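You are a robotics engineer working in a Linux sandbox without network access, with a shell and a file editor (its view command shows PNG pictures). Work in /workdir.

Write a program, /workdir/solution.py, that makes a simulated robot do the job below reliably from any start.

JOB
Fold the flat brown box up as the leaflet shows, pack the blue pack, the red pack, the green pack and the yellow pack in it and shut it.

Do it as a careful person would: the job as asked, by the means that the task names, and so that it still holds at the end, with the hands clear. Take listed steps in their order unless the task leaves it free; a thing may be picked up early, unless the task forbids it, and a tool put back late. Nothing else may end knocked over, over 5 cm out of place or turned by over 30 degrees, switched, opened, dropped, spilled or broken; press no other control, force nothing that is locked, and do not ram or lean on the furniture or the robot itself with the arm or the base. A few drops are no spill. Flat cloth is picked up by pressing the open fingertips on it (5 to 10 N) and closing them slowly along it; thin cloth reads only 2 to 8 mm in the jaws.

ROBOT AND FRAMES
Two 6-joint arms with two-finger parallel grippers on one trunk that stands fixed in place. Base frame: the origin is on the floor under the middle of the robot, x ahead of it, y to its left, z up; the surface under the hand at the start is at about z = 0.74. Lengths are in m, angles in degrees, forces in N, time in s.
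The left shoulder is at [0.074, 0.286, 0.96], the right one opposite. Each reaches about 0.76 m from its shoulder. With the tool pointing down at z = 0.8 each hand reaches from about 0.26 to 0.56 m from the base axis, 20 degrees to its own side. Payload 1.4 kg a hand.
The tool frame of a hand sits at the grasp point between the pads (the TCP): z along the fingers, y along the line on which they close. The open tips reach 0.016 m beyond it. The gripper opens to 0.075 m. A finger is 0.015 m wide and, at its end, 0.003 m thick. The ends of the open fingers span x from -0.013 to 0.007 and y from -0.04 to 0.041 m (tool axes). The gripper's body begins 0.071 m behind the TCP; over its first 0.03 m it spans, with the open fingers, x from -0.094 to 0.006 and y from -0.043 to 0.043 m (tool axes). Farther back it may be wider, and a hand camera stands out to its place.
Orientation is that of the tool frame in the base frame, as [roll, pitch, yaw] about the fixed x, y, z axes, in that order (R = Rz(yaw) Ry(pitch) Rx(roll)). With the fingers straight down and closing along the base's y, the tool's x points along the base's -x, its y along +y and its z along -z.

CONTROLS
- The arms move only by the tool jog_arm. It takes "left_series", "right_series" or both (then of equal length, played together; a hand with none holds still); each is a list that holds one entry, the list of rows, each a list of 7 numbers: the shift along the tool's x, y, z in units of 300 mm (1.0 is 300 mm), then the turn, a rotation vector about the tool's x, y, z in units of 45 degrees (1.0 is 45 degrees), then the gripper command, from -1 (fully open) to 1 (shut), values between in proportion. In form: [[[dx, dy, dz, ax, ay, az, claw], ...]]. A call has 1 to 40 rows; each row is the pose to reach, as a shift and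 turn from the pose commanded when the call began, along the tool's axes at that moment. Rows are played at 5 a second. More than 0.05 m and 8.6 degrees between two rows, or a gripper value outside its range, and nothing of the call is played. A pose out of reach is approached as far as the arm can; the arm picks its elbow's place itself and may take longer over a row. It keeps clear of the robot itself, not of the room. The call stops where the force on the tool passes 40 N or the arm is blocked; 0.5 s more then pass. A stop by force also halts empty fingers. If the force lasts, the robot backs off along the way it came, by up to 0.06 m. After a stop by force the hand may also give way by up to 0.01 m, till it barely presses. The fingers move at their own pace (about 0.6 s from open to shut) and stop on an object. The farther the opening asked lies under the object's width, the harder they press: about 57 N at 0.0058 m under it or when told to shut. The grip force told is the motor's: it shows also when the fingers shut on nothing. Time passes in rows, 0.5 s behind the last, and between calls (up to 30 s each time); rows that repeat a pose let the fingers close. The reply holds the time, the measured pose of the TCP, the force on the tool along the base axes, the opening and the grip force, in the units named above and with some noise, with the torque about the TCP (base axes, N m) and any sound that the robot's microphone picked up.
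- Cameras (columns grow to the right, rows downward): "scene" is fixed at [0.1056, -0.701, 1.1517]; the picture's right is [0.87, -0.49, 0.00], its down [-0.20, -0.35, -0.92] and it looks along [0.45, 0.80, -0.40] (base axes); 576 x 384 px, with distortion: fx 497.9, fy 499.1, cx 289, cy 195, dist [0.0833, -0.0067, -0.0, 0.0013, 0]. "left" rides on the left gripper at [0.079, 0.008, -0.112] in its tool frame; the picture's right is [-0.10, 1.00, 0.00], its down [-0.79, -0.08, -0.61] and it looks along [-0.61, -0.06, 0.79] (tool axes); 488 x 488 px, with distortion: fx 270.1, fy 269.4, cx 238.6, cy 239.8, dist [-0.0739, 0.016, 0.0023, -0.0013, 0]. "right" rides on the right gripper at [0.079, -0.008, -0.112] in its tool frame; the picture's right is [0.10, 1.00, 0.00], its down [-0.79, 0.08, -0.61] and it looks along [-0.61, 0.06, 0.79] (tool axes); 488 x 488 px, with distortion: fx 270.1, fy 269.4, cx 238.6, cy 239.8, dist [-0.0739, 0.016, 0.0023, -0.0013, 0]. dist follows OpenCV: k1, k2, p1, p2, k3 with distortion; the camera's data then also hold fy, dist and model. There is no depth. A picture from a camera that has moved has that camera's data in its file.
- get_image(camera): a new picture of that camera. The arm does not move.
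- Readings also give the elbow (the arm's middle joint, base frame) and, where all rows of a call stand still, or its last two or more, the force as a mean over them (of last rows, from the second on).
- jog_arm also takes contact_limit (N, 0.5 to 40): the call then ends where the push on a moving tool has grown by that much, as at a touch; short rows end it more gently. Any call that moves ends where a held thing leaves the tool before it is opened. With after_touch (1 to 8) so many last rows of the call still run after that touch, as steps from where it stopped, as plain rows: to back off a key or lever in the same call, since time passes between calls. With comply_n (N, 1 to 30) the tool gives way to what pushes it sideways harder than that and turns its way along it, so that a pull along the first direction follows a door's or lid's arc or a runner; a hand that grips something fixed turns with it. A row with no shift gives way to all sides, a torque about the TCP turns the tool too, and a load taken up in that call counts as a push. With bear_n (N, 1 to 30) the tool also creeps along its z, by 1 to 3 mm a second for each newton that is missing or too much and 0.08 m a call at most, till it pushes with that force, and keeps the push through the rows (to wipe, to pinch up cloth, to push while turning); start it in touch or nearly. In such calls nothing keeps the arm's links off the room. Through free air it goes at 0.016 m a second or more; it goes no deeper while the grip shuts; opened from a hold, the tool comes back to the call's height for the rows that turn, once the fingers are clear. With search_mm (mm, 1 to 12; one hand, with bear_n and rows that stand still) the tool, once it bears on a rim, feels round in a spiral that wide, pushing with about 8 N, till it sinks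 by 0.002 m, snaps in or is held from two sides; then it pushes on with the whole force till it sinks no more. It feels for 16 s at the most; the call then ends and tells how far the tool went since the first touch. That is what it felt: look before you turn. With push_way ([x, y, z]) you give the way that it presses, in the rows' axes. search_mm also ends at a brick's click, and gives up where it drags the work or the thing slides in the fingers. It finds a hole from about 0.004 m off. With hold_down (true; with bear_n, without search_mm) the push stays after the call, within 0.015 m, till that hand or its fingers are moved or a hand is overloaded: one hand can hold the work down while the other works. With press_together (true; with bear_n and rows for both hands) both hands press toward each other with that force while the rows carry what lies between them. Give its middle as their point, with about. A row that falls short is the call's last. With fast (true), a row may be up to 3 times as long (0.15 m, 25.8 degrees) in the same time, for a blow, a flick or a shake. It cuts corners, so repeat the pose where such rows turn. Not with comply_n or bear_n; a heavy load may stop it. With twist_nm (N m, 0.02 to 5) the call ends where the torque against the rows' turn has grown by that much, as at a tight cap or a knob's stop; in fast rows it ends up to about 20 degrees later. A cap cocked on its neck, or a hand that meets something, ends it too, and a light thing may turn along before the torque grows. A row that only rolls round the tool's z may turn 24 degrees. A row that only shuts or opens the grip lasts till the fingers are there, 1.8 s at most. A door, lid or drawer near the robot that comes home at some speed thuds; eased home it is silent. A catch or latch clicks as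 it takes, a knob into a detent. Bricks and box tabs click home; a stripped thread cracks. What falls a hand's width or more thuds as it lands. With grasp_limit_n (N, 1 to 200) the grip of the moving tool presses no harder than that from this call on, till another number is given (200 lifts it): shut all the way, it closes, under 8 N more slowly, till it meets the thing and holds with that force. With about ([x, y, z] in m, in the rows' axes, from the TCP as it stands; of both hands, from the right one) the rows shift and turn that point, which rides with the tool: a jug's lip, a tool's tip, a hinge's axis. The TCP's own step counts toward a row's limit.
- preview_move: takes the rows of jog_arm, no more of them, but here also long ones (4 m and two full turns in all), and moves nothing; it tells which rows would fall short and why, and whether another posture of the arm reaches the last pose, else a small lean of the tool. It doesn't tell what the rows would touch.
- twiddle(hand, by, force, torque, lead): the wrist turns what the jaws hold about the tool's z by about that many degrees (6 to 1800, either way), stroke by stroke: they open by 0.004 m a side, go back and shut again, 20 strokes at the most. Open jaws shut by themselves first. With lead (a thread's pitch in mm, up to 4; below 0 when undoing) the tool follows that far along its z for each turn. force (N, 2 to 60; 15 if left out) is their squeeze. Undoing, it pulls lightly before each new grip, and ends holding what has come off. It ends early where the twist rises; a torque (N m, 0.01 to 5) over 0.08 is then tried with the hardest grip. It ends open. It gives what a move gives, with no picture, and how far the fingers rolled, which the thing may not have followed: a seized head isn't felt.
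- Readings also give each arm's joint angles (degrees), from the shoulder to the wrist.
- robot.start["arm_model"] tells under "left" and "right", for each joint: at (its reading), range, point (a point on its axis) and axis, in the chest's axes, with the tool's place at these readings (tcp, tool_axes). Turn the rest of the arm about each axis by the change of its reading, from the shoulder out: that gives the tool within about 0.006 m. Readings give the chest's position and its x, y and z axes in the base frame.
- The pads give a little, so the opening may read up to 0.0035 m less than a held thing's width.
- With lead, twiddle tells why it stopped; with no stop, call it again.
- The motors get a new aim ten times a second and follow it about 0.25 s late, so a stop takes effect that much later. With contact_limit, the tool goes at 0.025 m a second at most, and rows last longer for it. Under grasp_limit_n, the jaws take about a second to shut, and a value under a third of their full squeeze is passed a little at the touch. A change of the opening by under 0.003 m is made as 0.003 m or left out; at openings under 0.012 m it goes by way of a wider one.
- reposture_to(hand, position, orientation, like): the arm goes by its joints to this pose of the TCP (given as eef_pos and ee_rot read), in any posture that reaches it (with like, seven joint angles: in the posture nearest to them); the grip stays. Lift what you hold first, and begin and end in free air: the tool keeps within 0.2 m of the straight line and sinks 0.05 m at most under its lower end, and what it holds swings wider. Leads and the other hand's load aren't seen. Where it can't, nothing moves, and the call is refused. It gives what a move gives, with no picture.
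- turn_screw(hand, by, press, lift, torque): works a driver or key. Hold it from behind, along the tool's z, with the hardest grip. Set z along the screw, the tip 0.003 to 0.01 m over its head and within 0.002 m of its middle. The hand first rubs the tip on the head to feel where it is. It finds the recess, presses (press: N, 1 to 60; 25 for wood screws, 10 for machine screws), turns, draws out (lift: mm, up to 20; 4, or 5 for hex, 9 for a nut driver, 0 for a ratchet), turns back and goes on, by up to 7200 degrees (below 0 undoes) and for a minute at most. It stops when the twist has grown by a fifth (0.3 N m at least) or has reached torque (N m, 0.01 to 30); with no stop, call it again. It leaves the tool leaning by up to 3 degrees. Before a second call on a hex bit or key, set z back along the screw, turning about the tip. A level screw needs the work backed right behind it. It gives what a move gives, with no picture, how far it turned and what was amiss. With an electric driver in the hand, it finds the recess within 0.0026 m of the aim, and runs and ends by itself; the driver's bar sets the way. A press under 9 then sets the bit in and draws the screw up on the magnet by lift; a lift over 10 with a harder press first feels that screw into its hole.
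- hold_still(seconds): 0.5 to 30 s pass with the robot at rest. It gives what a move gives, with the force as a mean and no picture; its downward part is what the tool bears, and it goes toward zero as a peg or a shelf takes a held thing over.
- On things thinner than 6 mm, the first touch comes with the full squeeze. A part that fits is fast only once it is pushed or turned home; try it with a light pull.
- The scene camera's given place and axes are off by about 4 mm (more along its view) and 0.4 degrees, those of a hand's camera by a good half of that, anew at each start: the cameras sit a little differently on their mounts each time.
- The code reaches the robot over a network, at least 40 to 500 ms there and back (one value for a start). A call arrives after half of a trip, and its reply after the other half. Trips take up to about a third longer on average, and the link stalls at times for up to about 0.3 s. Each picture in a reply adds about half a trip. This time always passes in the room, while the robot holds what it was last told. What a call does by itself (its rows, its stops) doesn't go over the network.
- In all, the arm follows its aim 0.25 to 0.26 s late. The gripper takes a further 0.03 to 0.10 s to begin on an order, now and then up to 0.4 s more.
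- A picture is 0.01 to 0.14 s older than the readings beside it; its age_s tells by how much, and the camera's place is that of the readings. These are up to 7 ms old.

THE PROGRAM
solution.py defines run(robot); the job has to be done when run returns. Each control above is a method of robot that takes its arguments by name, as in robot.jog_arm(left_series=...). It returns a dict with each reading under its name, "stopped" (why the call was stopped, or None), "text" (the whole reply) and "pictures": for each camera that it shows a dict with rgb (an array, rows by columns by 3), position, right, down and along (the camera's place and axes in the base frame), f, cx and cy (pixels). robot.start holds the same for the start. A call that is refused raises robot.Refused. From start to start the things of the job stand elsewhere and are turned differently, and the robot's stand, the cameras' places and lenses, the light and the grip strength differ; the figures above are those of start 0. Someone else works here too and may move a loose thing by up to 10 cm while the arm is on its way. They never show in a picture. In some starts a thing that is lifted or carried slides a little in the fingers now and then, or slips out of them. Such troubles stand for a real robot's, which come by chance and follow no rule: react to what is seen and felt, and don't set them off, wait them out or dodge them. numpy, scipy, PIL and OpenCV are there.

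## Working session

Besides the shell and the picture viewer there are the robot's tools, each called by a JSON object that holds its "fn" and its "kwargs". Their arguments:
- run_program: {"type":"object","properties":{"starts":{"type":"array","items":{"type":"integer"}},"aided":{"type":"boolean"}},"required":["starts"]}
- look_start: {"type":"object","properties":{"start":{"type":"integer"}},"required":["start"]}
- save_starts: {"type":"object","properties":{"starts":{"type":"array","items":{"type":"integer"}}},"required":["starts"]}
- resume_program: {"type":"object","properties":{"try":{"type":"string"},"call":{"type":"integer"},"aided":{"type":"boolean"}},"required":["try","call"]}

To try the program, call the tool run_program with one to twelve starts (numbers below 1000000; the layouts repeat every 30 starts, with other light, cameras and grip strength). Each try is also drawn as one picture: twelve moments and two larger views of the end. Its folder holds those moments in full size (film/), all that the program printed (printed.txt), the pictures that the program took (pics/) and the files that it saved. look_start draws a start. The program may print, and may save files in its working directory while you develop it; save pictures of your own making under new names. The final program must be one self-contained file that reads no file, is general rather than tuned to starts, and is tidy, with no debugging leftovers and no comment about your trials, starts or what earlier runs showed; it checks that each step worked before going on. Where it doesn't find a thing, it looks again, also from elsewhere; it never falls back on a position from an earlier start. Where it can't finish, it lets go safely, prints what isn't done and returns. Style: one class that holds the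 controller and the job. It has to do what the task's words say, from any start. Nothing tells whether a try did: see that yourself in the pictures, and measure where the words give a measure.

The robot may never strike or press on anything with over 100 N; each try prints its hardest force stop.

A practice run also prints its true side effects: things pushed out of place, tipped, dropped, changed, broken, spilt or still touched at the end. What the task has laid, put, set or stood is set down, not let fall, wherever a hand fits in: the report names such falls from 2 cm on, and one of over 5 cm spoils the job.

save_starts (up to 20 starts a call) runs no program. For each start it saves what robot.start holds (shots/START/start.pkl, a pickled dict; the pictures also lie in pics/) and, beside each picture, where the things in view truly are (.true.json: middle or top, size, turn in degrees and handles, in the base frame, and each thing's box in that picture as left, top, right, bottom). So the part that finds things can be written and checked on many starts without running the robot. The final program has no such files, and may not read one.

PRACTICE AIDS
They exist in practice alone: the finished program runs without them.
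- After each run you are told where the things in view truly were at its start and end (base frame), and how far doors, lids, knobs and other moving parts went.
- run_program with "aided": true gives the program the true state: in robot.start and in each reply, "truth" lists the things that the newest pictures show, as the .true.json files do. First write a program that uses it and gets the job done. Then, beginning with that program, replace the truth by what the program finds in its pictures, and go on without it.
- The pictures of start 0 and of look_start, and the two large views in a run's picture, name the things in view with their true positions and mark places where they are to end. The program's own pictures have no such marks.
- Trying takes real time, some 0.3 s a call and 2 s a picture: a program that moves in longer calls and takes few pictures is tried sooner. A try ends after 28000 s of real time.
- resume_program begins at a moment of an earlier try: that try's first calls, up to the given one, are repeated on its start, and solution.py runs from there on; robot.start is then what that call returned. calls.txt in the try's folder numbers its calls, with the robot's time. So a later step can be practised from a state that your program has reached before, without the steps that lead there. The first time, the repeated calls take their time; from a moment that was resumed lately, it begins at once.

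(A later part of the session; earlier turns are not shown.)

```bash
cd /workdir; wc -l dev/core.py dev/devkit.py; sed -n 1,420p dev/core.py
```

```text
 1438 dev/core.py
   81 dev/devkit.py
 1519 total
"""Fold a flat mailer box, put four packs in it and shut its lid."""
import re
from contextlib import suppress
from functools import partial
from itertools import product

import cv2
import numpy as np
from scipy.ndimage import map_coordinates
from scipy.optimize import least_squares
from scipy.spatial.transform import Rotation

HANDS = ('left', 'right')
TABLE = 0.74
CARD = 0.003
X, Y, Z = np.eye(3)

# The arm: its six moving joints, their stiffness (N m / rad), friction lag and play.
JOINTS = [0, 1, 3, 4, 5, 6]
STIFFNESS = np.array([80, 80, 80, 10, 10, 10.])
LAG = np.radians([.3, 1.1, .95, .7, .72, .65])
PLAY = np.radians([.17, .07, .07, .06, .07, .09])
TIP = 0.016
WIDE = 0.075


def mirrored(half):
    return half + [(-x, y) for x, y in reversed(half)]


# The blank, in mm: x across it, y towards the lid, the origin under the floor's middle.
# name: (panel it hangs on, way it points from its crease, the crease's distance, outline)
PANELS = {
    'floor': (None, None, None, mirrored([(96.5, -74), (96.5, 74)])),
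    'front wall': ('floor', -Y, 74, mirrored([(96.5, -119), (96.5, -74)])),
    'wall top': ('front wall', -Y, 119, mirrored([(96, -126), (96, -119)])),
    'inner wall': ('wall top', -Y, 126, mirrored([(90.6, -167.3), (93.5, -126)])),
    'back wall': ('floor', Y, 74, mirrored([(96.5, 74), (96.5, 119)])),
    'lid': ('back wall', Y, 119, mirrored([(92, 119), (92, 257)])),
    'lid flap': ('lid', Y, 257, mirrored([(87, 257), (75.7, 293.6)])),
}
for _side, _sign in (('left', -1), ('right', 1)):
    for _name, _parent, _way, _crease, _outline in (
            ('side', 'floor', _sign * X, 96.5,
             [(96.5, -70.7), (141.3, -70.7), (141.3, 70.7), (96.5, 70.7)]),
            ('front ear', _side + ' side', -Y, 70.7,
             [(99.5, -70.7), (99.5, -128), (129.5, -128), (139.3, -108.3), (139.3, -70.7)]),
            ('back ear', _side + ' side', Y, 70.7,
             [(99.5, 70.7), (139.3, 70.7), (139.3, 103.4), (129.5, 123.3), (99.5, 123.3)]),
            ('lid wing', 'lid', _sign * X, 92,
             [(92, 125), (102, 129), (111, 137), (120, 149), (128.8, 166), (128.8, 236), (92, 250.5)])):
        PANELS[_side + ' ' + _name] = (
            _parent, _way, _crease, [(_sign * x, y) for x, y in _outline][::_sign])
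TABS = [[(a, -170.3), (b, -170.3), (b, -167), (a, -167)] for a, b in ((37, 70), (-70, -37))]
FLAPS = list(PANELS)[1:]
SIDES = ('left side', 'right side')
WINGS = ('left lid wing', 'right lid wing')
BACK_EARS = ('left back ear', 'right back ear')
FRONT_EARS = ('left front ear', 'right front ear')

# For flaps that are creased on the table: the crease's distance (mm), the flap's length (m), and
# places along the crease (mm).
CREASES = {'lid flap': (257, .0366, (0, -30, 30)), 'inner wall': (122.5, .045, (-22,))}
for _side in HANDS:
    CREASES[_side + ' side'] = 96.5, .0448, (0, -25, 25, -50, 50)
    CREASES[_side + ' lid wing'] = 92, .0368, (200, 185, 215)

# An ear's sweeps: where one fingertip may stand and the path of the other (mm outwards and
# endwards on the floor, and the degrees by which the hand leans back so that its tip leads).
FIRST_SWEEP = ((41, 108),), ((115, 115, 2), (97, 116, 8), (82, 114, 14), (69, 105, 14), (60, 90, 14))
SECOND_SWEEP = ((29, 62), (26, 74), (26, 86)), (
    (84, 112, 8), (66, 99, 12), (58, 82, 14), (59, 66, 14), (65, 53, 14), (73, 45, 14), (84, 41, 14))

# The path of the fingertip that curls the inner wall in: mm outwards from the front crease and up,
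# the hand's tilt, its opening and its push inwards.
CURL = ((-21, 68, 26, .05, 1), (-24, 59, 24, .048, .5), (-25, 49, 20, .044, 0), (-24, 39, 15, .036, -1),
        (-22, 31, 9, .028, -1), (-15, 24, 4, .02, -1))

# name: (size in m, range of hue in degrees, saturation at its rim and within, place in the box in mm)
PACKS = {'blue': ((.096, .031, .031), (205, 240), (.14, .25), (30, -21)),
         'red': ((.096, .028, .028), (-15, 17), (.16, .25), (30, 29)),
         'green': ((.042, .032, .020), (70, 175), (.065, .14), (-55, -21)),
         'yellow': ((.042, .032, .018), (38, 58), (.16, .44), (-55, 29))}
CORNERS = np.array(list(product((-.5, .5), (-.5, .5), (0, 1))))
PACK_RIM = np.array(list(product(np.linspace(-.5, .5, 7), (-.5, 0, .5), (0,))))

# What is estimated from the pictures, as places in one vector.
MOUNT = {'scene': slice(0, 6), 'left': slice(6, 12), 'right': slice(12, 18)}
OFFSET = {'left': slice(18, 24), 'right': slice(24, 30)}
SHIFT = {'left': slice(30, 33), 'right': slice(33, 36)}
BOX = slice(36, 39)
FOLD = {name: 39 + i for i, name in enumerate(FLAPS)}
SIZE = 39 + len(FLAPS)


class Trouble(Exception):
    """A step can't be done as planned."""


def give_up(reason):
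    raise Trouble(reason)


def sin(degrees):
    return np.sin(np.radians(degrees))


def cos(degrees):
    return np.cos(np.radians(degrees))


def unit(v):
    return v / np.linalg.norm(v, axis=-1, keepdims=True)


def rotation(vector):
    return cv2.Rodrigues(np.asarray(vector, float))[0]


def turn(axis, degrees):
    return rotation(axis * np.radians(degrees))


def rotation_vector(matrix):
    return Rotation.from_matrix(matrix).as_rotvec()


def tool_axes(along, across):
    """The tool's axes for fingers that point along one way and close along another."""
    z = unit(along)
    y = unit(across - z * (across @ z))
    return np.c_[np.cross(y, z), y, z]


def project(picture, eye, points):
    """Pixels at which a camera with the pose eye sees points."""
    seen = (points - eye[0]) @ eye[1]
    flat = np.clip(seen[..., :2] / np.maximum(seen[..., 2:], .005), -2, 2)
    x, y = flat[..., 0], flat[..., 1]
    k1, k2, p1, p2, _ = picture['dist']
    r2 = np.minimum(x * x + y * y, 3)
    gain = 1 + k1 * r2 + k2 * r2 * r2
    return np.stack([picture['f'] * (x * gain + 2 * p1 * x * y + p2 * (r2 + 2 * x * x)) + picture['cx'],
                     picture['fy'] * (y * gain + p1 * (r2 + 2 * y * y) + 2 * p2 * x * y) + picture['cy']], -1)


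def sample(image, pixels, outside=0.):
    return map_coordinates(image, [pixels[..., 1], pixels[..., 0]], order=1, cval=outside)


def rim_points(outline, spacing=.005):
    """Points along an outline given in mm, with the outward normal at each."""
    corners = np.c_[np.array(outline) / 1000, np.full(len(outline), CARD / 2)]
    points, normals = [], []
    for a, b in zip(corners, np.roll(corners, -1, 0)):
        count = max(1, round(np.linalg.norm(b - a) / spacing))
        points += [a + (b - a) * (i + .5) / count for i in range(count)]
        normals += [np.cross(unit(b - a), Z)] * count
    return np.array(points), np.array(normals)


def hand_shape(opening):
    """Points on the underside of a hand, in tool axes from its fingertips."""
    fingers = [(x, side * (opening / 2 + .002 + up / 5), -up)
               for up in np.arange(0, .06, .012) for x in (.006, -.006 - up) for side in (1, -1)]
    return np.array(fingers + list(product((-.094, -.05, .006), (-.043, 0, .043), (-.08,)))
                    + list(product((.06, .1), (-.02, .02), (-.115, -.14))))


RIMS = [(name, *rim_points(panel[3])) for name, panel in PANELS.items()]
RIMS += [('inner wall', *rim_points(tab)) for tab in TABS]
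FINE_RIMS = {name: rim_points(panel[3], .001) for name, panel in PANELS.items()}


class BoxPacker:
    def __init__(self, robot):
        self.robot = robot
        self.reading = robot.start
        chest = np.array(robot.start['chest position'])
        self.arm, self.sent, self.aim, self.joints, self.lag = {}, {}, {}, {}, {}
        for hand in HANDS:
            model = robot.start['arm_model'][hand]
            axes = Rotation.from_matrix(np.array(model['tool_axes']).T).as_matrix()
            self.arm[hand] = dict(
                zero=np.radians(model['at'])[JOINTS], range=np.radians(model['range'])[JOINTS],
                points=np.array(model['point'])[JOINTS] + chest, axes=unit(np.array(model['axis'])[JOINTS]),
                tip=np.array(model['tcp']) + chest + TIP * axes[:, 2], tool=axes)
        self.state = np.zeros(SIZE)
        spread = np.zeros(BOX.start)
        spread[MOUNT['scene']] = [.004, .004, .007, .008, .008, .008]
        for hand in HANDS:
            spread[MOUNT[hand]] = [.0025] * 3 + [.005] * 3
            spread[OFFSET[hand]] = [.015, .02, .02, .045, .03, .03]
            spread[SHIFT[hand]] = [.012, .006, .006]
            self.joints[hand] = self.read_joints(hand)
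            self.lag[hand] = np.zeros(6)
            self.sent[hand] = self.joints[hand]
            self.aim[hand] = (WIDE, np.zeros(6))
        self.doubt = np.diag(spread ** 2)
        self.adrift, self.bent = set(), set()
        self.packs, self.stowed = {}, set()
        self.clicks, self.station = 0, None

    def call(self, control, **arguments):
        try:
            reply = getattr(self.robot, control)(**arguments)
        except self.robot.Refused as refusal:
            raise Trouble(str(refusal)) from refusal
        self.clicks += sum(line.count('click') for line in reply['text'].split('\n') if line.startswith('heard'))
        if 'left_eef_pos' in reply:
            self.reading = reply
        return reply

    # ---------------------------------------------------------------- kinematics

    def chain(self, hand, joints):
        """Fingertip place, tool axes, Jacobian and joint places of the ideal arm."""
        arm = self.arm[hand]
        spin, move, points, axes = np.eye(3), np.zeros(3), [], []
        for point, axis, angle in zip(arm['points'], arm['axes'], joints - arm['zero']):
            points.append(spin @ point + move)
            axes.append(spin @ axis)
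            spin = spin @ rotation(axis * angle)
            move = points[-1] - spin @ point
        tip, points, axes = spin @ arm['tip'] + move, np.array(points), np.array(axes)
        return tip, spin @ arm['tool'], np.r_[np.cross(axes, tip - points).T, axes.T], points

    def solve(self, hand, tip, axes, joints):
        """Joint angles of the ideal arm for a pose, or None where it is out of reach."""
        weight = np.array([1, 1, 1, .2, .2, .2])
        for _ in range(25):
            place, tool, jacobian, _ = self.chain(hand, joints)
            error = np.r_[tip - place, rotation_vector(axes @ tool.T)] * weight
            if np.abs(error).max() < 2e-5:
                return joints
            jacobian = jacobian * weight[:, None]
            step = np.linalg.solve(jacobian.T @ jacobian + 1e-5 * np.eye(6), jacobian.T @ error)
            joints = joints + step * min(1, .5 / np.abs(step).max())
        return None

    def read_joints(self, hand):
        axes = Rotation.from_euler('xyz', self.reading[hand + '_ee_rot'], degrees=True).as_matrix()
        rough = np.radians(self.reading[hand + '_joint angles'])[JOINTS]
        fine = self.solve(hand, np.array(self.reading[hand + '_eef_pos']) + TIP * axes[:, 2], axes, rough)
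        return rough if fine is None else fine

    def pose(self, hand, joints=None):
        """Where the fingertips truly are at these joint readings (the present ones if left out)."""
        if joints is None:
            joints = self.read_joints(hand) - PLAY * self.lag[hand] / LAG
        tip, axes, _, _ = self.chain(hand, joints + self.state[OFFSET[hand]])
        return tip + self.state[SHIFT[hand]], axes

    def posture(self, hand, tip, axes, near=None, margin=0.):
        """Joint readings at which the fingertips truly take a pose, or None."""
        offset, limits = self.state[OFFSET[hand]], self.arm[hand]['range']
        if near is None:
            away = tip - .18 * axes[:, 2] - self.arm[hand]['points'][0]
            near = np.r_[-np.arctan2(away[1], away[0]), np.radians([40, 90, 45, 90, 0])]
            tool = self.chain(hand, near + offset)[1]
            left_over = rotation_vector(tool.T @ axes)
            near[5] = -2 * np.arctan2(*Rotation.from_rotvec(left_over).as_quat()[2:]) * (
                self.arm[hand]['axes'][5] @ -self.arm[hand]['tool'][:, 2])
        joints = self.solve(hand, tip - self.state[SHIFT[hand]], axes, near + offset)
        if joints is None:
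            return None
        joints = (joints - offset + np.pi) % (2 * np.pi) - np.pi
        return joints if min(np.minimum(joints - limits[:, 0], limits[:, 1] - joints)) > margin else None

    def reach(self, hand, tip, axes, near=None):
        """Joint readings for a pose; at the end of its reach the hand leans out a little."""
        away = unit((tip - self.arm[hand]['points'][0]) * [1, 1, 0])
        for lean in range(13):
            joints = self.posture(hand, tip, turn(np.cross(away, Z), lean) @ axes, near, .03 if lean < 12 else -.1)
            if joints is not None:
                return joints
        raise Trouble('the %s hand does not reach %s' % (hand, tip.round(3)))

    def opening(self, hand):
        return self.reading[hand + '_opening']

    def force(self, hand):
        return np.array(self.reading.get(hand + '_mean force', self.reading[hand + '_contact_force']))

    # ---------------------------------------------------------------- motion

    def plan(self, hand, ways, counts):
        """Joint readings, openings and loads along straight lines through waypoints.

        A waypoint is (tip, axes, opening, load); None keeps a part as it is. The load is the
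        force that the hand is to exert, or that force with its torque about the fingertips.
        """
        joints, steps = self.joints[hand], []
        for (a, b), count in zip(zip(ways, ways[1:]), counts):
            swing = rotation_vector(a[1].T @ b[1])
            for part in np.arange(1, count + 1) / count:
                joints = self.reach(hand, a[0] + (b[0] - a[0]) * part, a[1] @ rotation(swing * part), joints)
                steps.append((joints, b[2], a[3] + (b[3] - a[3]) * part))
        return steps

    def move(self, left=None, right=None, step=.02, degrees=5, hold=0, **options):
        ways = {}
        for hand, given in zip(HANDS, (left, right)):
            if given is not None:
                ways[hand] = [(*self.pose(hand, self.joints[hand]), *self.aim[hand])]
                for way in given if isinstance(given, list) else [given]:
                    way = [old if new is None else new for old, new in zip(ways[hand][-1], (*way, None, None, None))]
                    ways[hand].append((*way[:3], np.r_[way[3], 0, 0, 0][:6]))
        counts = np.ceil(np.max([[max(np.linalg.norm(b[0] - a[0]) / step, np.linalg.norm(b[3] - a[3]) / 4, .1,
                                      np.degrees(np.linalg.norm(rotation_vector(a[1].T @ b[1]))) / degrees)
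                                  for a, b in zip(way, way[1:])] for way in ways.values()], 0)).astype(int)
        return self.play({hand: self.plan(hand, way, counts) for hand, way in ways.items()}, hold, **options)

    def lead(self, hand, joints, load):
        """By how much the joints have to be commanded further for the hand to exert a load."""
        return self.chain(hand, joints)[2].T @ load / STIFFNESS

    def play(self, steps, hold=0, carrying=False, **options):
        """Command the steps, each led by what friction and the load take away from it."""
        orders = [{} for _ in range(len(next(iter(steps.values()))) + hold)]
        for hand, path in steps.items():
            limits = self.arm[hand]['range']
            for order, (joints, opening, load) in zip(orders, path + path[-1:] * hold):
                self.lag[hand] = np.clip(self.lag[hand] + 6 * (joints - self.joints[hand]), -LAG, LAG)
                self.joints[hand], self.aim[hand] = joints, (opening, load)
                lead = self.lag[hand] * (1 + PLAY / LAG) + self.lead(hand, joints, load)
                order[hand] = np.clip(joints + lead, limits[:, 0] + .01, limits[:, 1] - .01), opening
        pressing = {hand: (self.sent[hand], self.aim[hand][0]) for hand in HANDS if self.aim[hand][1].any()}
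        while orders:
            done, reply = self.send(orders, options)
            orders = orders[done:]
            reason = reply['stopped'] or 'out of reach' in reply['text'] and 'out of reach'
            if reply['stopped']:
                self.sent = {hand: self.read_joints(hand) for hand in HANDS}
                orders = [{**pressing, **order} for order in orders]
            if reason and (carrying or 'left the tool' not in reason):
                for hand in HANDS:
                    self.joints[hand], self.lag[hand] = self.read_joints(hand), np.zeros(6)
                    self.aim[hand] = self.aim[hand][0], np.zeros(6)
                self.adrift |= set() if reply['stopped'] else set(steps) | set(pressing)
                raise Trouble('a move was cut short: %s' % reason)
        for hand in steps:
            if not self.aim[hand][1].any():
                read = self.read_joints(hand)
                self.lag[hand] = np.clip(self.sent[hand] - read, -LAG, LAG)
                self.joints[hand] = read - PLAY * self.lag[hand] / LAG

    def row(self, hand, origin, joints, opening):
        """The row of a call that leads from the joints at its origin to others."""
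        (start, axes), (place, tool) = self.grasp_point(hand, origin), self.grasp_point(hand, joints)
        return np.r_[(place - start) @ axes / .3, rotation_vector(axes.T @ tool) / (np.pi / 4),
                     np.clip(1 - 2 * opening / WIDE, -1, 1)].tolist()

    def send(self, orders, options):
        """Send as many of the orders as one call takes. Tells how many were played, with the reply."""
        origin, ends = dict(self.sent), [0]
        path = {hand: [] for hand in orders[0]}
        for order in orders:
            size = 1e-6
            for hand, (joints, _) in order.items():
                a, b = self.grasp_point(hand, self.sent[hand]), self.grasp_point(hand, joints)
                size = max(size, np.linalg.norm(b[0] - a[0]) / .045,
                           np.linalg.norm(rotation_vector(a[1].T @ b[1])) / .138)
            parts = int(np.ceil(size / (2.5 if options.get('fast') else 1)))
            if ends[-1] + parts > 40:
                break
            ends.append(ends[-1] + parts)
            for hand, (joints, opening) in order.items():
                path[hand] += [(between, opening) for between in np.linspace(self.sent[hand], joints, parts + 1)[1:]]
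                self.sent[hand] = joints
        reply = self.call('jog_arm', **options, **{
            hand + '_series': [[self.row(hand, origin[hand], *step) for step in path[hand]]] for hand in path})
        short = re.search(r'as far as the arm can: row (\d+)', reply['text'])
        if short:
            self.sent.update({hand: path[hand][int(short[1]) - 1][0] for hand in path})
        row = re.search(r'in row (\d+)', reply['stopped'] or '')
        return max(1, np.searchsorted(ends, int(row[1])) - 1) if row else len(ends) - 1, reply

    def allowed(self, hand, tip, axes, load):
        """Whether the robot would let a hand exert a load in a pose, with the other hand where it is."""
        joints = self.posture(hand, tip, axes, margin=.03)
        if joints is None:
            return False
        row = self.row(hand, self.sent[hand], joints + self.lead(hand, joints, np.r_[load, 0, 0, 0]), self.aim[hand][0])
        return 'fall short' not in self.call('preview_move', **{hand + '_series': [[row]]})['text']

    def grasp_point(self, hand, joints):
        tip, axes, _, _ = self.chain(hand, joints)
        return tip - TIP * axes[:, 2], axes

    def settle(self, hand):
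        """After a move that was cut short, give the hand a pose outright for the next moves to count from."""
        self.withdraw(hand)
        joints = self.read_joints(hand)
        self.call('reposture_to', hand=hand, position=list(self.reading[hand + '_eef_pos']),
                  orientation=list(self.reading[hand + '_ee_rot']), like=list(self.reading[hand + '_joint angles']))
        self.sent[hand], self.joints[hand] = joints, self.read_joints(hand)
        self.lag[hand] = np.clip(joints - self.joints[hand], -LAG, LAG)
        self.adrift.remove(hand)

    def swing(self, hand, tip, axes, opening=None, hold=0):
        """Go to a pose through free air, by the joints."""
        if hand in self.adrift:
            self.settle(hand)
        goal, start = self.reach(hand, tip, axes), self.joints[hand]
        count = int(np.abs((goal - start) * [1.5, 1.5, 1.5, 1, 1, .5]).max() / .12) + 1
        opening = self.aim[hand][0] if opening is None else opening
        parts = np.arange(1, count + 1) / count
        self.play({hand: [(start + (goal - start) * part, opening, np.zeros(6)) for part in parts]},
                  hold, fast=True)

    def withdraw(self, hand):
        """Let go of whatever the hand holds or presses on; draw it back along itself, if it can, and up."""
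        for back in (.055, .007):
            tip, axes = self.pose(hand, self.joints[hand])
            if tip[2] < TABLE + .075 or self.aim[hand][1].any():
                loose, end = min(self.opening(hand) + .015, WIDE), tip - axes[:, 2] * back
                with suppress(Trouble):
                    self.move(**{hand: [(tip - axes[:, 2] * .006, None, loose, np.zeros(3)), (None,), (None,), (end,),
                                        (end + Z * max(TABLE + .09 - end[2], 0),), (None, None, WIDE)]}, hold=2)
```

```bash
cd /workdir; sed -n 420,800p dev/core.py
```

```text
                                        (end + Z * max(TABLE + .09 - end[2], 0),), (None, None, WIDE)]}, hold=2)

    def stand_back(self):
        """Get both hands clear of the work; one that the other is in the way of has a second go."""
        waiting = list(HANDS)
        for hand in HANDS * 2:
            if hand in waiting:
                self.withdraw(hand)
                if self.pose(hand)[0][2] > TABLE + .07 and self.attempt(self.park, hand):
                    waiting.remove(hand)

    def attempt(self, action, hand, *arguments):
        """Do an action; where it is cut short, get the hand clear. Tells whether it ran to its end."""
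        try:
            action(hand, *arguments)
            return True
        except Trouble as trouble:
            self.note(trouble, 'trouble')
            self.withdraw(hand)
            return False

    # ---------------------------------------------------------------- the box as a model

    def frames(self, state=None):
        """For each panel, the turn and shift that take it from the flat blank to where it is."""
        state = self.state if state is None else state
        x, y, yaw = state[BOX]
        frames = {'floor': (rotation(Z * yaw), np.array([x, y, TABLE]))}
        for name in FLAPS:
            parent, way, crease, _ = PANELS[name]
            pivot = way * crease / 1000 + Z * CARD / 2
            fold = rotation(np.cross(way, Z) * state[FOLD[name]])
            spin, move = frames[parent]
            frames[name] = (spin @ fold, spin @ (pivot - fold @ pivot) + move)
        return frames

    def at(self, x, y, z=0., panel='floor'):
        """The place of a point given in mm on a panel of the flat blank."""
        spin, move = self.frames()[panel]
        return spin @ np.array([x, y, z]) / 1000 + move

    def way(self, direction):
        return rotation(Z * self.state[BOX][2]) @ direction

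    def fold(self, name):
        """A flap's angle in degrees; the inner wall's takes in the narrow wall top's."""
        return np.degrees(self.state[FOLD[name]] + (self.state[FOLD['wall top']] if name == 'inner wall' else 0))

    # ---------------------------------------------------------------- seeing

    def view(self, camera, picture=None):
        """Take a picture and sort its pixels into card, dark things and the rest."""
        view = dict(picture or self.call('get_image', camera=camera)['pictures'][camera], camera=camera)
        if camera != 'scene':
            view['joints'] = self.read_joints(camera)
            view['play'] = PLAY * self.lag[camera] / LAG
        raw = view['rgb'].astype('f4')
        smooth = cv2.GaussianBlur(raw, (0, 0), 1)
        warmth = (smooth[..., 0] - smooth[..., 2]) / (smooth[..., 0] + smooth[..., 2] + 10)
        bright = smooth.max(2)
        grey = (np.ptp(smooth, axis=2) < .2 * bright) & (bright > np.percentile(bright, 55))
        balance = np.median(smooth[grey], 0) if grey.sum() > 500 else np.ones(3)
        view['colour'] = smooth * (balance.mean() / balance).astype('f4')
        red, green, blue = view['colour'].transpose(2, 0, 1)
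        warmth = (red - blue) / (red + blue + 15)
        hue = (red - green) / np.maximum(red - blue, 1)
        card = (warmth > .11) & (warmth < .55) & (hue > .25) & (hue < .75)
        level = np.percentile(red[card], 70) if card.sum() > 200 else 150
        dark = ((bright < .36 * level) & (warmth < .2)).astype('u1')
        dark = cv2.morphologyEx(dark, cv2.MORPH_OPEN, np.ones((5, 5), 'u1'))
        card &= dark == 0
        ratio = np.median(raw[card, 2] / np.maximum(raw[card, 0], 1)) if card.any() else .6
        view['bright'] = cv2.GaussianBlur(raw.mean(2), (0, 0), .7)
        view['card'], view['dark'] = card.astype('f4'), cv2.dilate(dark, np.ones((5, 5), 'u1')).astype('f4')
        view['greyness'] = cv2.GaussianBlur(raw[..., 2] - ratio * raw[..., 0], (0, 0), .7) / (level * (1 - ratio))
        return view

    def eye(self, view, state=None):
        """The true place and axes of the camera that took a picture."""
        state = self.state if state is None else state
        camera, place = view['camera'], np.array(view['position'])
        axes = Rotation.from_matrix(np.c_[view['right'], view['down'], view['along']]).as_matrix()
        if camera != 'scene':
            read = self.chain(camera, view['joints'])
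            true = self.chain(camera, view['joints'] - view['play'] + state[OFFSET[camera]])
            spin = true[1] @ read[1].T
            place, axes = true[0] + spin @ (place - read[0]) + state[SHIFT[camera]], spin @ axes
        mount = state[MOUNT[camera]]
        return place + axes @ mount[:3], axes @ rotation(mount[3:])

    def outline(self, view, eye, frames):
        """The box's shape in a picture, as a mask."""
        mask = np.zeros(view['card'].shape, 'u1')
        for name, points, _ in RIMS:
            spin, move = frames[name]
            for side in (-CARD / 2, CARD / 2):
                pixels = project(view, eye, (points + Z * side) @ spin.T + move)
                cv2.fillPoly(mask, [np.round(pixels * 8).astype('i4')], 1, shift=3)
        return mask

    def edges(self, view, eye, state):
        """Points of the box's outline in a picture.

        Gives their pixels, the outward normal at each, and how far each moves along it
        for a shift and turn of the camera and for a change of the box's own state.
        """
        frames = self.frames(state)
        names = np.concatenate([[name] * len(points) for name, points, _ in RIMS])
        points = np.vstack([points @ frames[name][0].T + frames[name][1] for name, points, _ in RIMS])
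        outward = np.vstack([normals @ frames[name][0].T for name, _, normals in RIMS])
        up = np.vstack([np.tile(frames[name][0][:, 2], (len(normals), 1)) for name, _, normals in RIMS])
        pixels = project(view, eye, points)
        slope = np.stack([project(view, eye, points + axis * 1e-4) - pixels for axis in (X, Y, Z)], -1) * 1e4
        along = np.einsum('nij,nj->ni', slope, np.cross(up, outward))
        normal = unit(along[:, ::-1] * [1, -1] + 1e-9)
        gradient = np.einsum('ni,nij->nj', normal, slope)
        sign = np.sign((gradient * outward).sum(1))[:, None]
        normal, gradient = normal * sign, gradient * sign
        points = points + up * np.sign((gradient * up).sum(1))[:, None] * CARD / 2
        pixels = project(view, eye, points)
        mask = self.outline(view, eye, frames)
        keep = (points - eye[0]) @ eye[1][:, 2] > .04
        for reach in (2.5, 5):
            keep &= sample(mask, pixels + normal * reach, 1) == 0
        names, points, pixels, normal, gradient = (a[keep] for a in (names, points, pixels, normal, gradient))
        own = np.zeros((len(points), SIZE))
        own[:, BOX] = np.c_[gradient[:, :2], np.cross(points - frames['floor'][1], gradient)[:, 2]]
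        for name in FLAPS:
            moved, flap = names == name, name
            while flap != 'floor':
                parent, way, crease, _ = PANELS[flap]
                spin, move = frames[flap]
                pivot = spin @ (way * crease / 1000 + Z * CARD / 2) + move
                own[moved, FOLD[flap]] = np.cross(points[moved] - pivot, gradient[moved]) @ spin @ np.cross(way, Z)
                flap = parent
        return pixels, normal, -np.c_[gradient, np.cross(points - eye[0], gradient)], own

    def twists(self, view):
        """How the camera of a picture shifts and turns with each part of the state."""
        place, axes = self.eye(view)
        twists = np.zeros((6, SIZE))
        for part in (MOUNT, OFFSET, SHIFT):
            for i in range(SIZE)[part.get(view['camera'], slice(0))]:
                other = self.eye(view, self.state + np.eye(SIZE)[i] * 1e-5)
                twists[:, i] = np.r_[other[0] - place, rotation_vector(other[1] @ axes.T)] * 1e5
        return twists

    def seek_edge(self, view, pixels, normal, reach):
        """How far along their normals the card's edge lies from these pixels, and where it was found."""
        offsets = np.arange(-reach - 1, reach + 1.1, .5)
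        line = pixels[:, None] + offsets[:, None] * normal[:, None]
        level = sample(view['greyness'], line, np.nan)
        rise = np.nan_to_num(level[:, 2:] - level[:, :-2])
        line, offsets = line[:, 1:-1], offsets[1:-1]
        valid = sample(view['card'], line - 3 * normal[:, None]) * (1 - sample(view['dark'], line, 1))
        score = rise * valid / (1 + (offsets / reach) ** 2)
        rows, best = np.arange(len(pixels)), score[:, 1:-1].argmax(1) + 1
        a, b, c = (rise[rows, best + i] for i in (-1, 0, 1))
        miss = offsets[best] + np.clip(.25 * (a - c) / np.minimum(a - 2 * b + c, -1e-6), -.5, .5)
        return miss, score[rows, best] > .05

    def fit(self, views, known, start):
        """Refine the state by the box's outline in pictures.

        The state's covariance is given, and each picture's camera is allowed a small error of its
        own. Gives the share of the outline that agrees in each, the new state and its covariance.
        """
        size = SIZE + 6 * len(views)
        doubt = np.diag(np.r_[np.zeros(SIZE), np.tile([.0007] * 3 + [.003] * 3, len(views))] ** 2)
        doubt[:SIZE, :SIZE] = known
        prior = np.pad(self.state, (0, size - SIZE))
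        state = np.pad(start, (0, size - SIZE))
        twists = [np.c_[self.twists(view), np.eye(6, size - SIZE, 6 * i)] for i, view in enumerate(views)]
        for wide in (30, 20, 13, 8, 5, 3, 3):
            parts = []
            for i, view in enumerate(views):
                reach = max(3, wide * .4) if view['camera'] == 'scene' else wide
                (place, axes), own_error = self.eye(view, state), state[SIZE + 6 * i:]
                pixels, normal, by_camera, own = self.edges(
                    view, (place + own_error[:3], rotation(own_error[3:6]) @ axes), state)
                noise = np.hypot(.7, .0007 * np.linalg.norm(by_camera[:, :3], axis=1)) * max(1, reach / 5)
                parts.append((by_camera @ twists[i] + np.pad(own, ((0, 0), (0, size - SIZE))),
                              *self.seek_edge(view, pixels, normal, reach), noise,
                              np.full(len(own), .4 + reach / 5), sample(view['dark'], pixels, 1) < .5,
                              np.full(len(own), i)))
            slopes, miss, found, noise, slack, visible, source = map(np.concatenate, zip(*parts))
            step = np.zeros(size)
            for _ in range(4):
                weighted = slopes.T * found / noise ** 2 / (1 + ((miss - slopes @ step) / slack) ** 2)
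                after = np.linalg.solve(np.eye(size) + doubt @ weighted @ slopes, doubt)
                step = prior - state + after @ weighted @ (miss + slopes @ (state - prior))
            state = state + step
        agreed = found & (np.abs(miss - slopes @ step) < 1.3)
        shares = [agreed[source == i].sum() / max(visible[source == i].sum(), 40) for i in range(len(views))]
        return shares, state[:SIZE], (after + after.T)[:SIZE, :SIZE] / 2

    def overlap(self, view, state):
        """How well the box's shape covers the card in a picture."""
        mask = self.outline(view, self.eye(view, state), self.frames(state))
        return (mask * (view['card'] - .5) * (1 - view['dark'])).sum()

    def flutes(self, view, eye, state, name):
        """How plainly the dashes of the card's flutes show where a flap's upward cut edges would be."""
        spin, move = self.frames(state)[name]
        points, normals = FINE_RIMS[name]
        points, normals = points @ spin.T + move, normals @ spin.T
        level = np.log(sample(view['bright'], project(view, eye, points), np.nan) + 10)
        change = np.abs(level - np.roll(level, 3))
        facing = (normals[:, 2] > .3) & ((unit(eye[0] - points) * normals).sum(1) > .15)
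        return np.minimum(np.nan_to_num(change[facing]), .3).sum() / max(facing.sum(), 30)

    def measure_ear(self, view, name):
        """Find the angles of an ear and of its side by their cut edges, as seen from above."""
        side, eye, trial, scores = PANELS[name][0], self.eye(view), self.state.copy(), []
        for lean in np.radians(np.arange(55, 101, 1.5)):
            trial[FOLD[side]] = lean
            plain = self.flutes(view, eye, trial, side)
            for angle in np.radians(np.arange(-15, 120, 2)):
                trial[FOLD[name]] = angle
                scores.append((plain + self.flutes(view, eye, trial, name), lean, angle))
        _, self.state[FOLD[side]], self.state[FOLD[name]] = max(scores)

    def measure(self, views, names=(), learn=False):
        """Find the box and the angles of the named flaps anew. Tells whether the pictures agree.

        With learn, they also correct what is known of the cameras and the arms.
        """
        ears, names = [name for name in names if 'ear' in name], [name for name in names if 'ear' not in name]
        spread = np.zeros(SIZE)
        spread[BOX] = .01, .01, .08
        for name in FLAPS:
            spread[FOLD[name]] = np.radians(10 if name in names else 3 if name in self.bent else 0)
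        known, before = np.diag(spread ** 2), self.state.copy()
        if learn:
            known[:BOX.start, :BOX.start] = self.doubt
        found = before
        for _ in range(2):
            for name in names:
                trials = np.tile(found, (27, 1))
                trials[:, FOLD[name]] = np.radians(np.arange(-10, 125, 5))
                found = max(trials, key=lambda trial: sum(self.overlap(view, trial) for view in views))
                self.state[FOLD[name]] = found[FOLD[name]]
            shares, found, after = self.fit(views, known, found)
        self.note(shares, 'shares')
        good = np.median([share for share, view in zip(shares, views) if view['camera'] != 'scene']) > .5
        self.state = found if good else before
        if good and learn:
            self.doubt = after[:BOX.start, :BOX.start]
        for name in ears * bool(good):
            self.measure_ear(views[0], name)
        return good

    def search(self, views, radius, turns):
        """Look for the box within a radius of where it was, by its shape as cast on the table."""
        cell, half = .005, 90
        ticks = np.arange(-half - int(radius / cell), half + int(radius / cell) + 1) * cell
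        centre = self.at(0, 0)
        ground = centre + np.stack([*np.meshgrid(ticks, ticks), np.zeros((len(ticks),) * 2)], -1)
        sights = []
        for view in views:
            eye = self.eye(view)
            seen = sample((view['card'] - .5) * (1 - view['dark']), project(view, eye, ground))
            sights.append((eye[0], (seen * ((ground - eye[0]) @ eye[1][:, 2] > .05)).astype('f4')))
        found = []
        for angle in turns:
            trial = self.state.copy()
            trial[BOX][2] += np.radians(angle)
            frames, score = self.frames(trial), 0
            for place, seen in sights:
                shape = np.zeros((2 * half + 1,) * 2, 'f4')
                for name, points, _ in RIMS:
                    rays = points @ frames[name][0].T + frames[name][1] - place
                    cast = place + rays * (TABLE + CARD - place[2]) / np.minimum(rays[:, 2:], -.02) - centre
                    cv2.fillPoly(shape, [np.round(cast[:, :2] / cell + half).astype('i4')], 1)
                score = score + cv2.matchTemplate(seen, shape, cv2.TM_CCORR)
            _, best, _, corner = cv2.minMaxLoc(score)
            trial[BOX][:2] += (np.array(corner) - int(radius / cell)) * cell
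            found.append((best, trial))
        self.state = max(found, key=lambda entry: entry[0])[1]

    def sight_fingertips(self, hand, views):
        """Correct a hand camera's mount by where the open fingertips show in its pictures."""
        def expected(state):
            tip, axes = self.pose(hand, views[0]['joints'] - views[0]['play'])
            tips = tip + np.array([[.006, -.0396, 0], [.006, .0396, 0]]) @ axes.T
            return project(views[0], self.eye(views[0], state), tips)

        grid, seen = np.mgrid[-24:24:.25, -24:24:.25][::-1].transpose(1, 2, 0), []
        for view in views:
            image, tips = cv2.GaussianBlur(view['rgb'].astype('f4').max(2), (0, 0), .6), []
            for guess in expected(self.state):
                patch = sample(image, guess + grid)
                light, dark = np.median(patch[:30]), np.percentile(patch[-20:], 10)
                parts = cv2.connectedComponents((patch < (light + dark) / 2).astype('u1'))[1]
                finger = parts == np.bincount(parts[-1], minlength=2)[1:].argmax() + 1
                top = finger.any(1).argmax()
                if top > 0 and light > 2 * dark:
                    tips.append(guess + [grid[top:top + 12][finger[top:top + 12], 0].mean(), grid[top, 0, 1]])
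            if len(tips) == 2:
                seen.append(tips)
        if len(seen) > 2:
            slopes = np.zeros((4, BOX.start))
            for i in range(SIZE)[MOUNT[hand]]:
                slopes[:, i] = (expected(self.state + np.eye(SIZE)[i] * 1e-5) - expected(self.state)).ravel() * 1e5
            gain = self.doubt @ slopes.T @ np.linalg.inv(slopes @ self.doubt @ slopes.T + .5 * np.eye(4))
            self.state[:BOX.start] += gain @ (np.median(seen, 0) - expected(self.state)).ravel()
            self.doubt -= gain @ slopes @ self.doubt

    def look(self, hand, target, distance=.26, rolls=(0, 40, -40, 80, -80)):
        """Bring a hand's camera over a point and take a picture."""
        away = unit((target - self.arm[hand]['points'][0]) * [1, 1, 0])
        for nearer, tilt, roll in product((0, .05, .1, .15), (0, 12, 24, 36), rolls):
            axes = turn(np.cross(away, Z), tilt) @ turn(Z, roll) @ tool_axes(-Z, np.cross(Z, away))
            tip = target - away * nearer - axes @ (distance * np.array([-.36, 0, .93]) + [.079, 0, -.128])
            if (tip[0] > .29 or tip[0] > .24 and abs(tip[1]) > .2) and self.posture(hand, tip, axes, margin=.06) is not None:
                self.swing(hand, tip, axes, WIDE, hold=2)
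                return self.view(hand)
        raise Trouble('the %s hand cannot look at %s' % (hand, target.round(3)))

    def park(self, hand):
        side = 1 if hand == 'left' else -1
        self.swing(hand, np.array([.33, .4 * side, .98]), tool_axes(-Z + .2 * X, Y), WIDE)

    def survey(self, hand, names=(), spot=None, distance=.3):
        """Measure the box from where the hand stands, or from above a spot; failing that, from further off."""
        views = [self.view(hand) if spot is None else self.look(hand, self.at(*spot), distance)]
        if self.measure(views + [self.view('scene')], names):
            return
        for spot, radius, angle in (((0, 30), .03, 12), ((0, -40), .12, 30), ((0, 100), .15, 60)):
            views.insert(0, self.look(hand, self.at(*spot), .3))
            both = views + [self.view('scene')]
            self.search(both, radius, range(-angle, angle + 1, 3))
            if self.measure(both, names):
                return
        raise Trouble('the box is not to be seen')

    def calibrate(self, hand):
        """Learn how far an arm's readings and its camera are off, by the box seen from several sides."""
        views = [self.look(hand, self.at(*spot), distance, (roll, roll * .6, 0)) for spot, distance, roll in (
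            ((0, -40), .3, 0), ((50, -70), .21, -70), ((-50, 50), .21, 70), ((0, 90), .26, 0))]
        self.sight_fingertips(hand, views)
        views.append(self.view('scene'))
        for radius, angle in ((.02, 6), (.15, 45), (.25, 180)):
            self.search(views, radius, range(-angle, angle + 1, 3))
            if self.measure(views, learn=True):
                return
        raise Trouble('the box is not to be seen')

    # ---------------------------------------------------------------- creasing a flap that lies flat

    def straddle(self, site, inside, tilt, width=WIDE, lift=0., opening=None, press=0., share=1., pull=0.):
        """A waypoint for a hand that stands across a crease.

        Its inner fingertip is on the panel, inside from the crease, and bears the press (with
        share 1; both tips alike with 0). The outer tip is width away, raised by the tilt.
        """
        crease, outward, flip, lean = site
        across = cos(tilt) * outward + sin(tilt) * Z
        axes = turn(across, lean) @ tool_axes(sin(tilt) * outward - cos(tilt) * Z, flip * across)
        inner = crease - inside * outward + Z * (CARD + lift + .005 * abs(sin(lean)))
        force = press * (.06 * X - Z) - pull * outward
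        return (inner + across * width / 2, axes, width if opening is None else opening,
                np.r_[force, np.cross(-across * width / 2 * share, force)])

    def site(self, hand, name):
        """Where and how a hand can stand across a flap's crease, and how far it can tilt there."""
        way, (crease, _, places) = PANELS[name][1], CREASES[name]
        along = Y if way[0] else X
        for tilt in (36, 30, 24):
            for lean in (0, 10, -10, 20, -20):
                for place in places:
                    for flip in (1, -1):
                        spot = way * crease + along * place
                        site = self.at(*spot), self.way(way), flip, lean
                        ways = [self.straddle(site, .02, -3, lift=.06), self.straddle(site, .02, tilt)]
                        if all(self.posture(hand, *way[:2], margin=.12) is not None for way in ways):
                            return site, tilt
        raise Trouble('the %s hand does not reach the %s' % (hand, name))

    def land(self, hand, site, inside, height, press):
        """Set the open hand down across a crease; gives the waypoints that end the way."""
```

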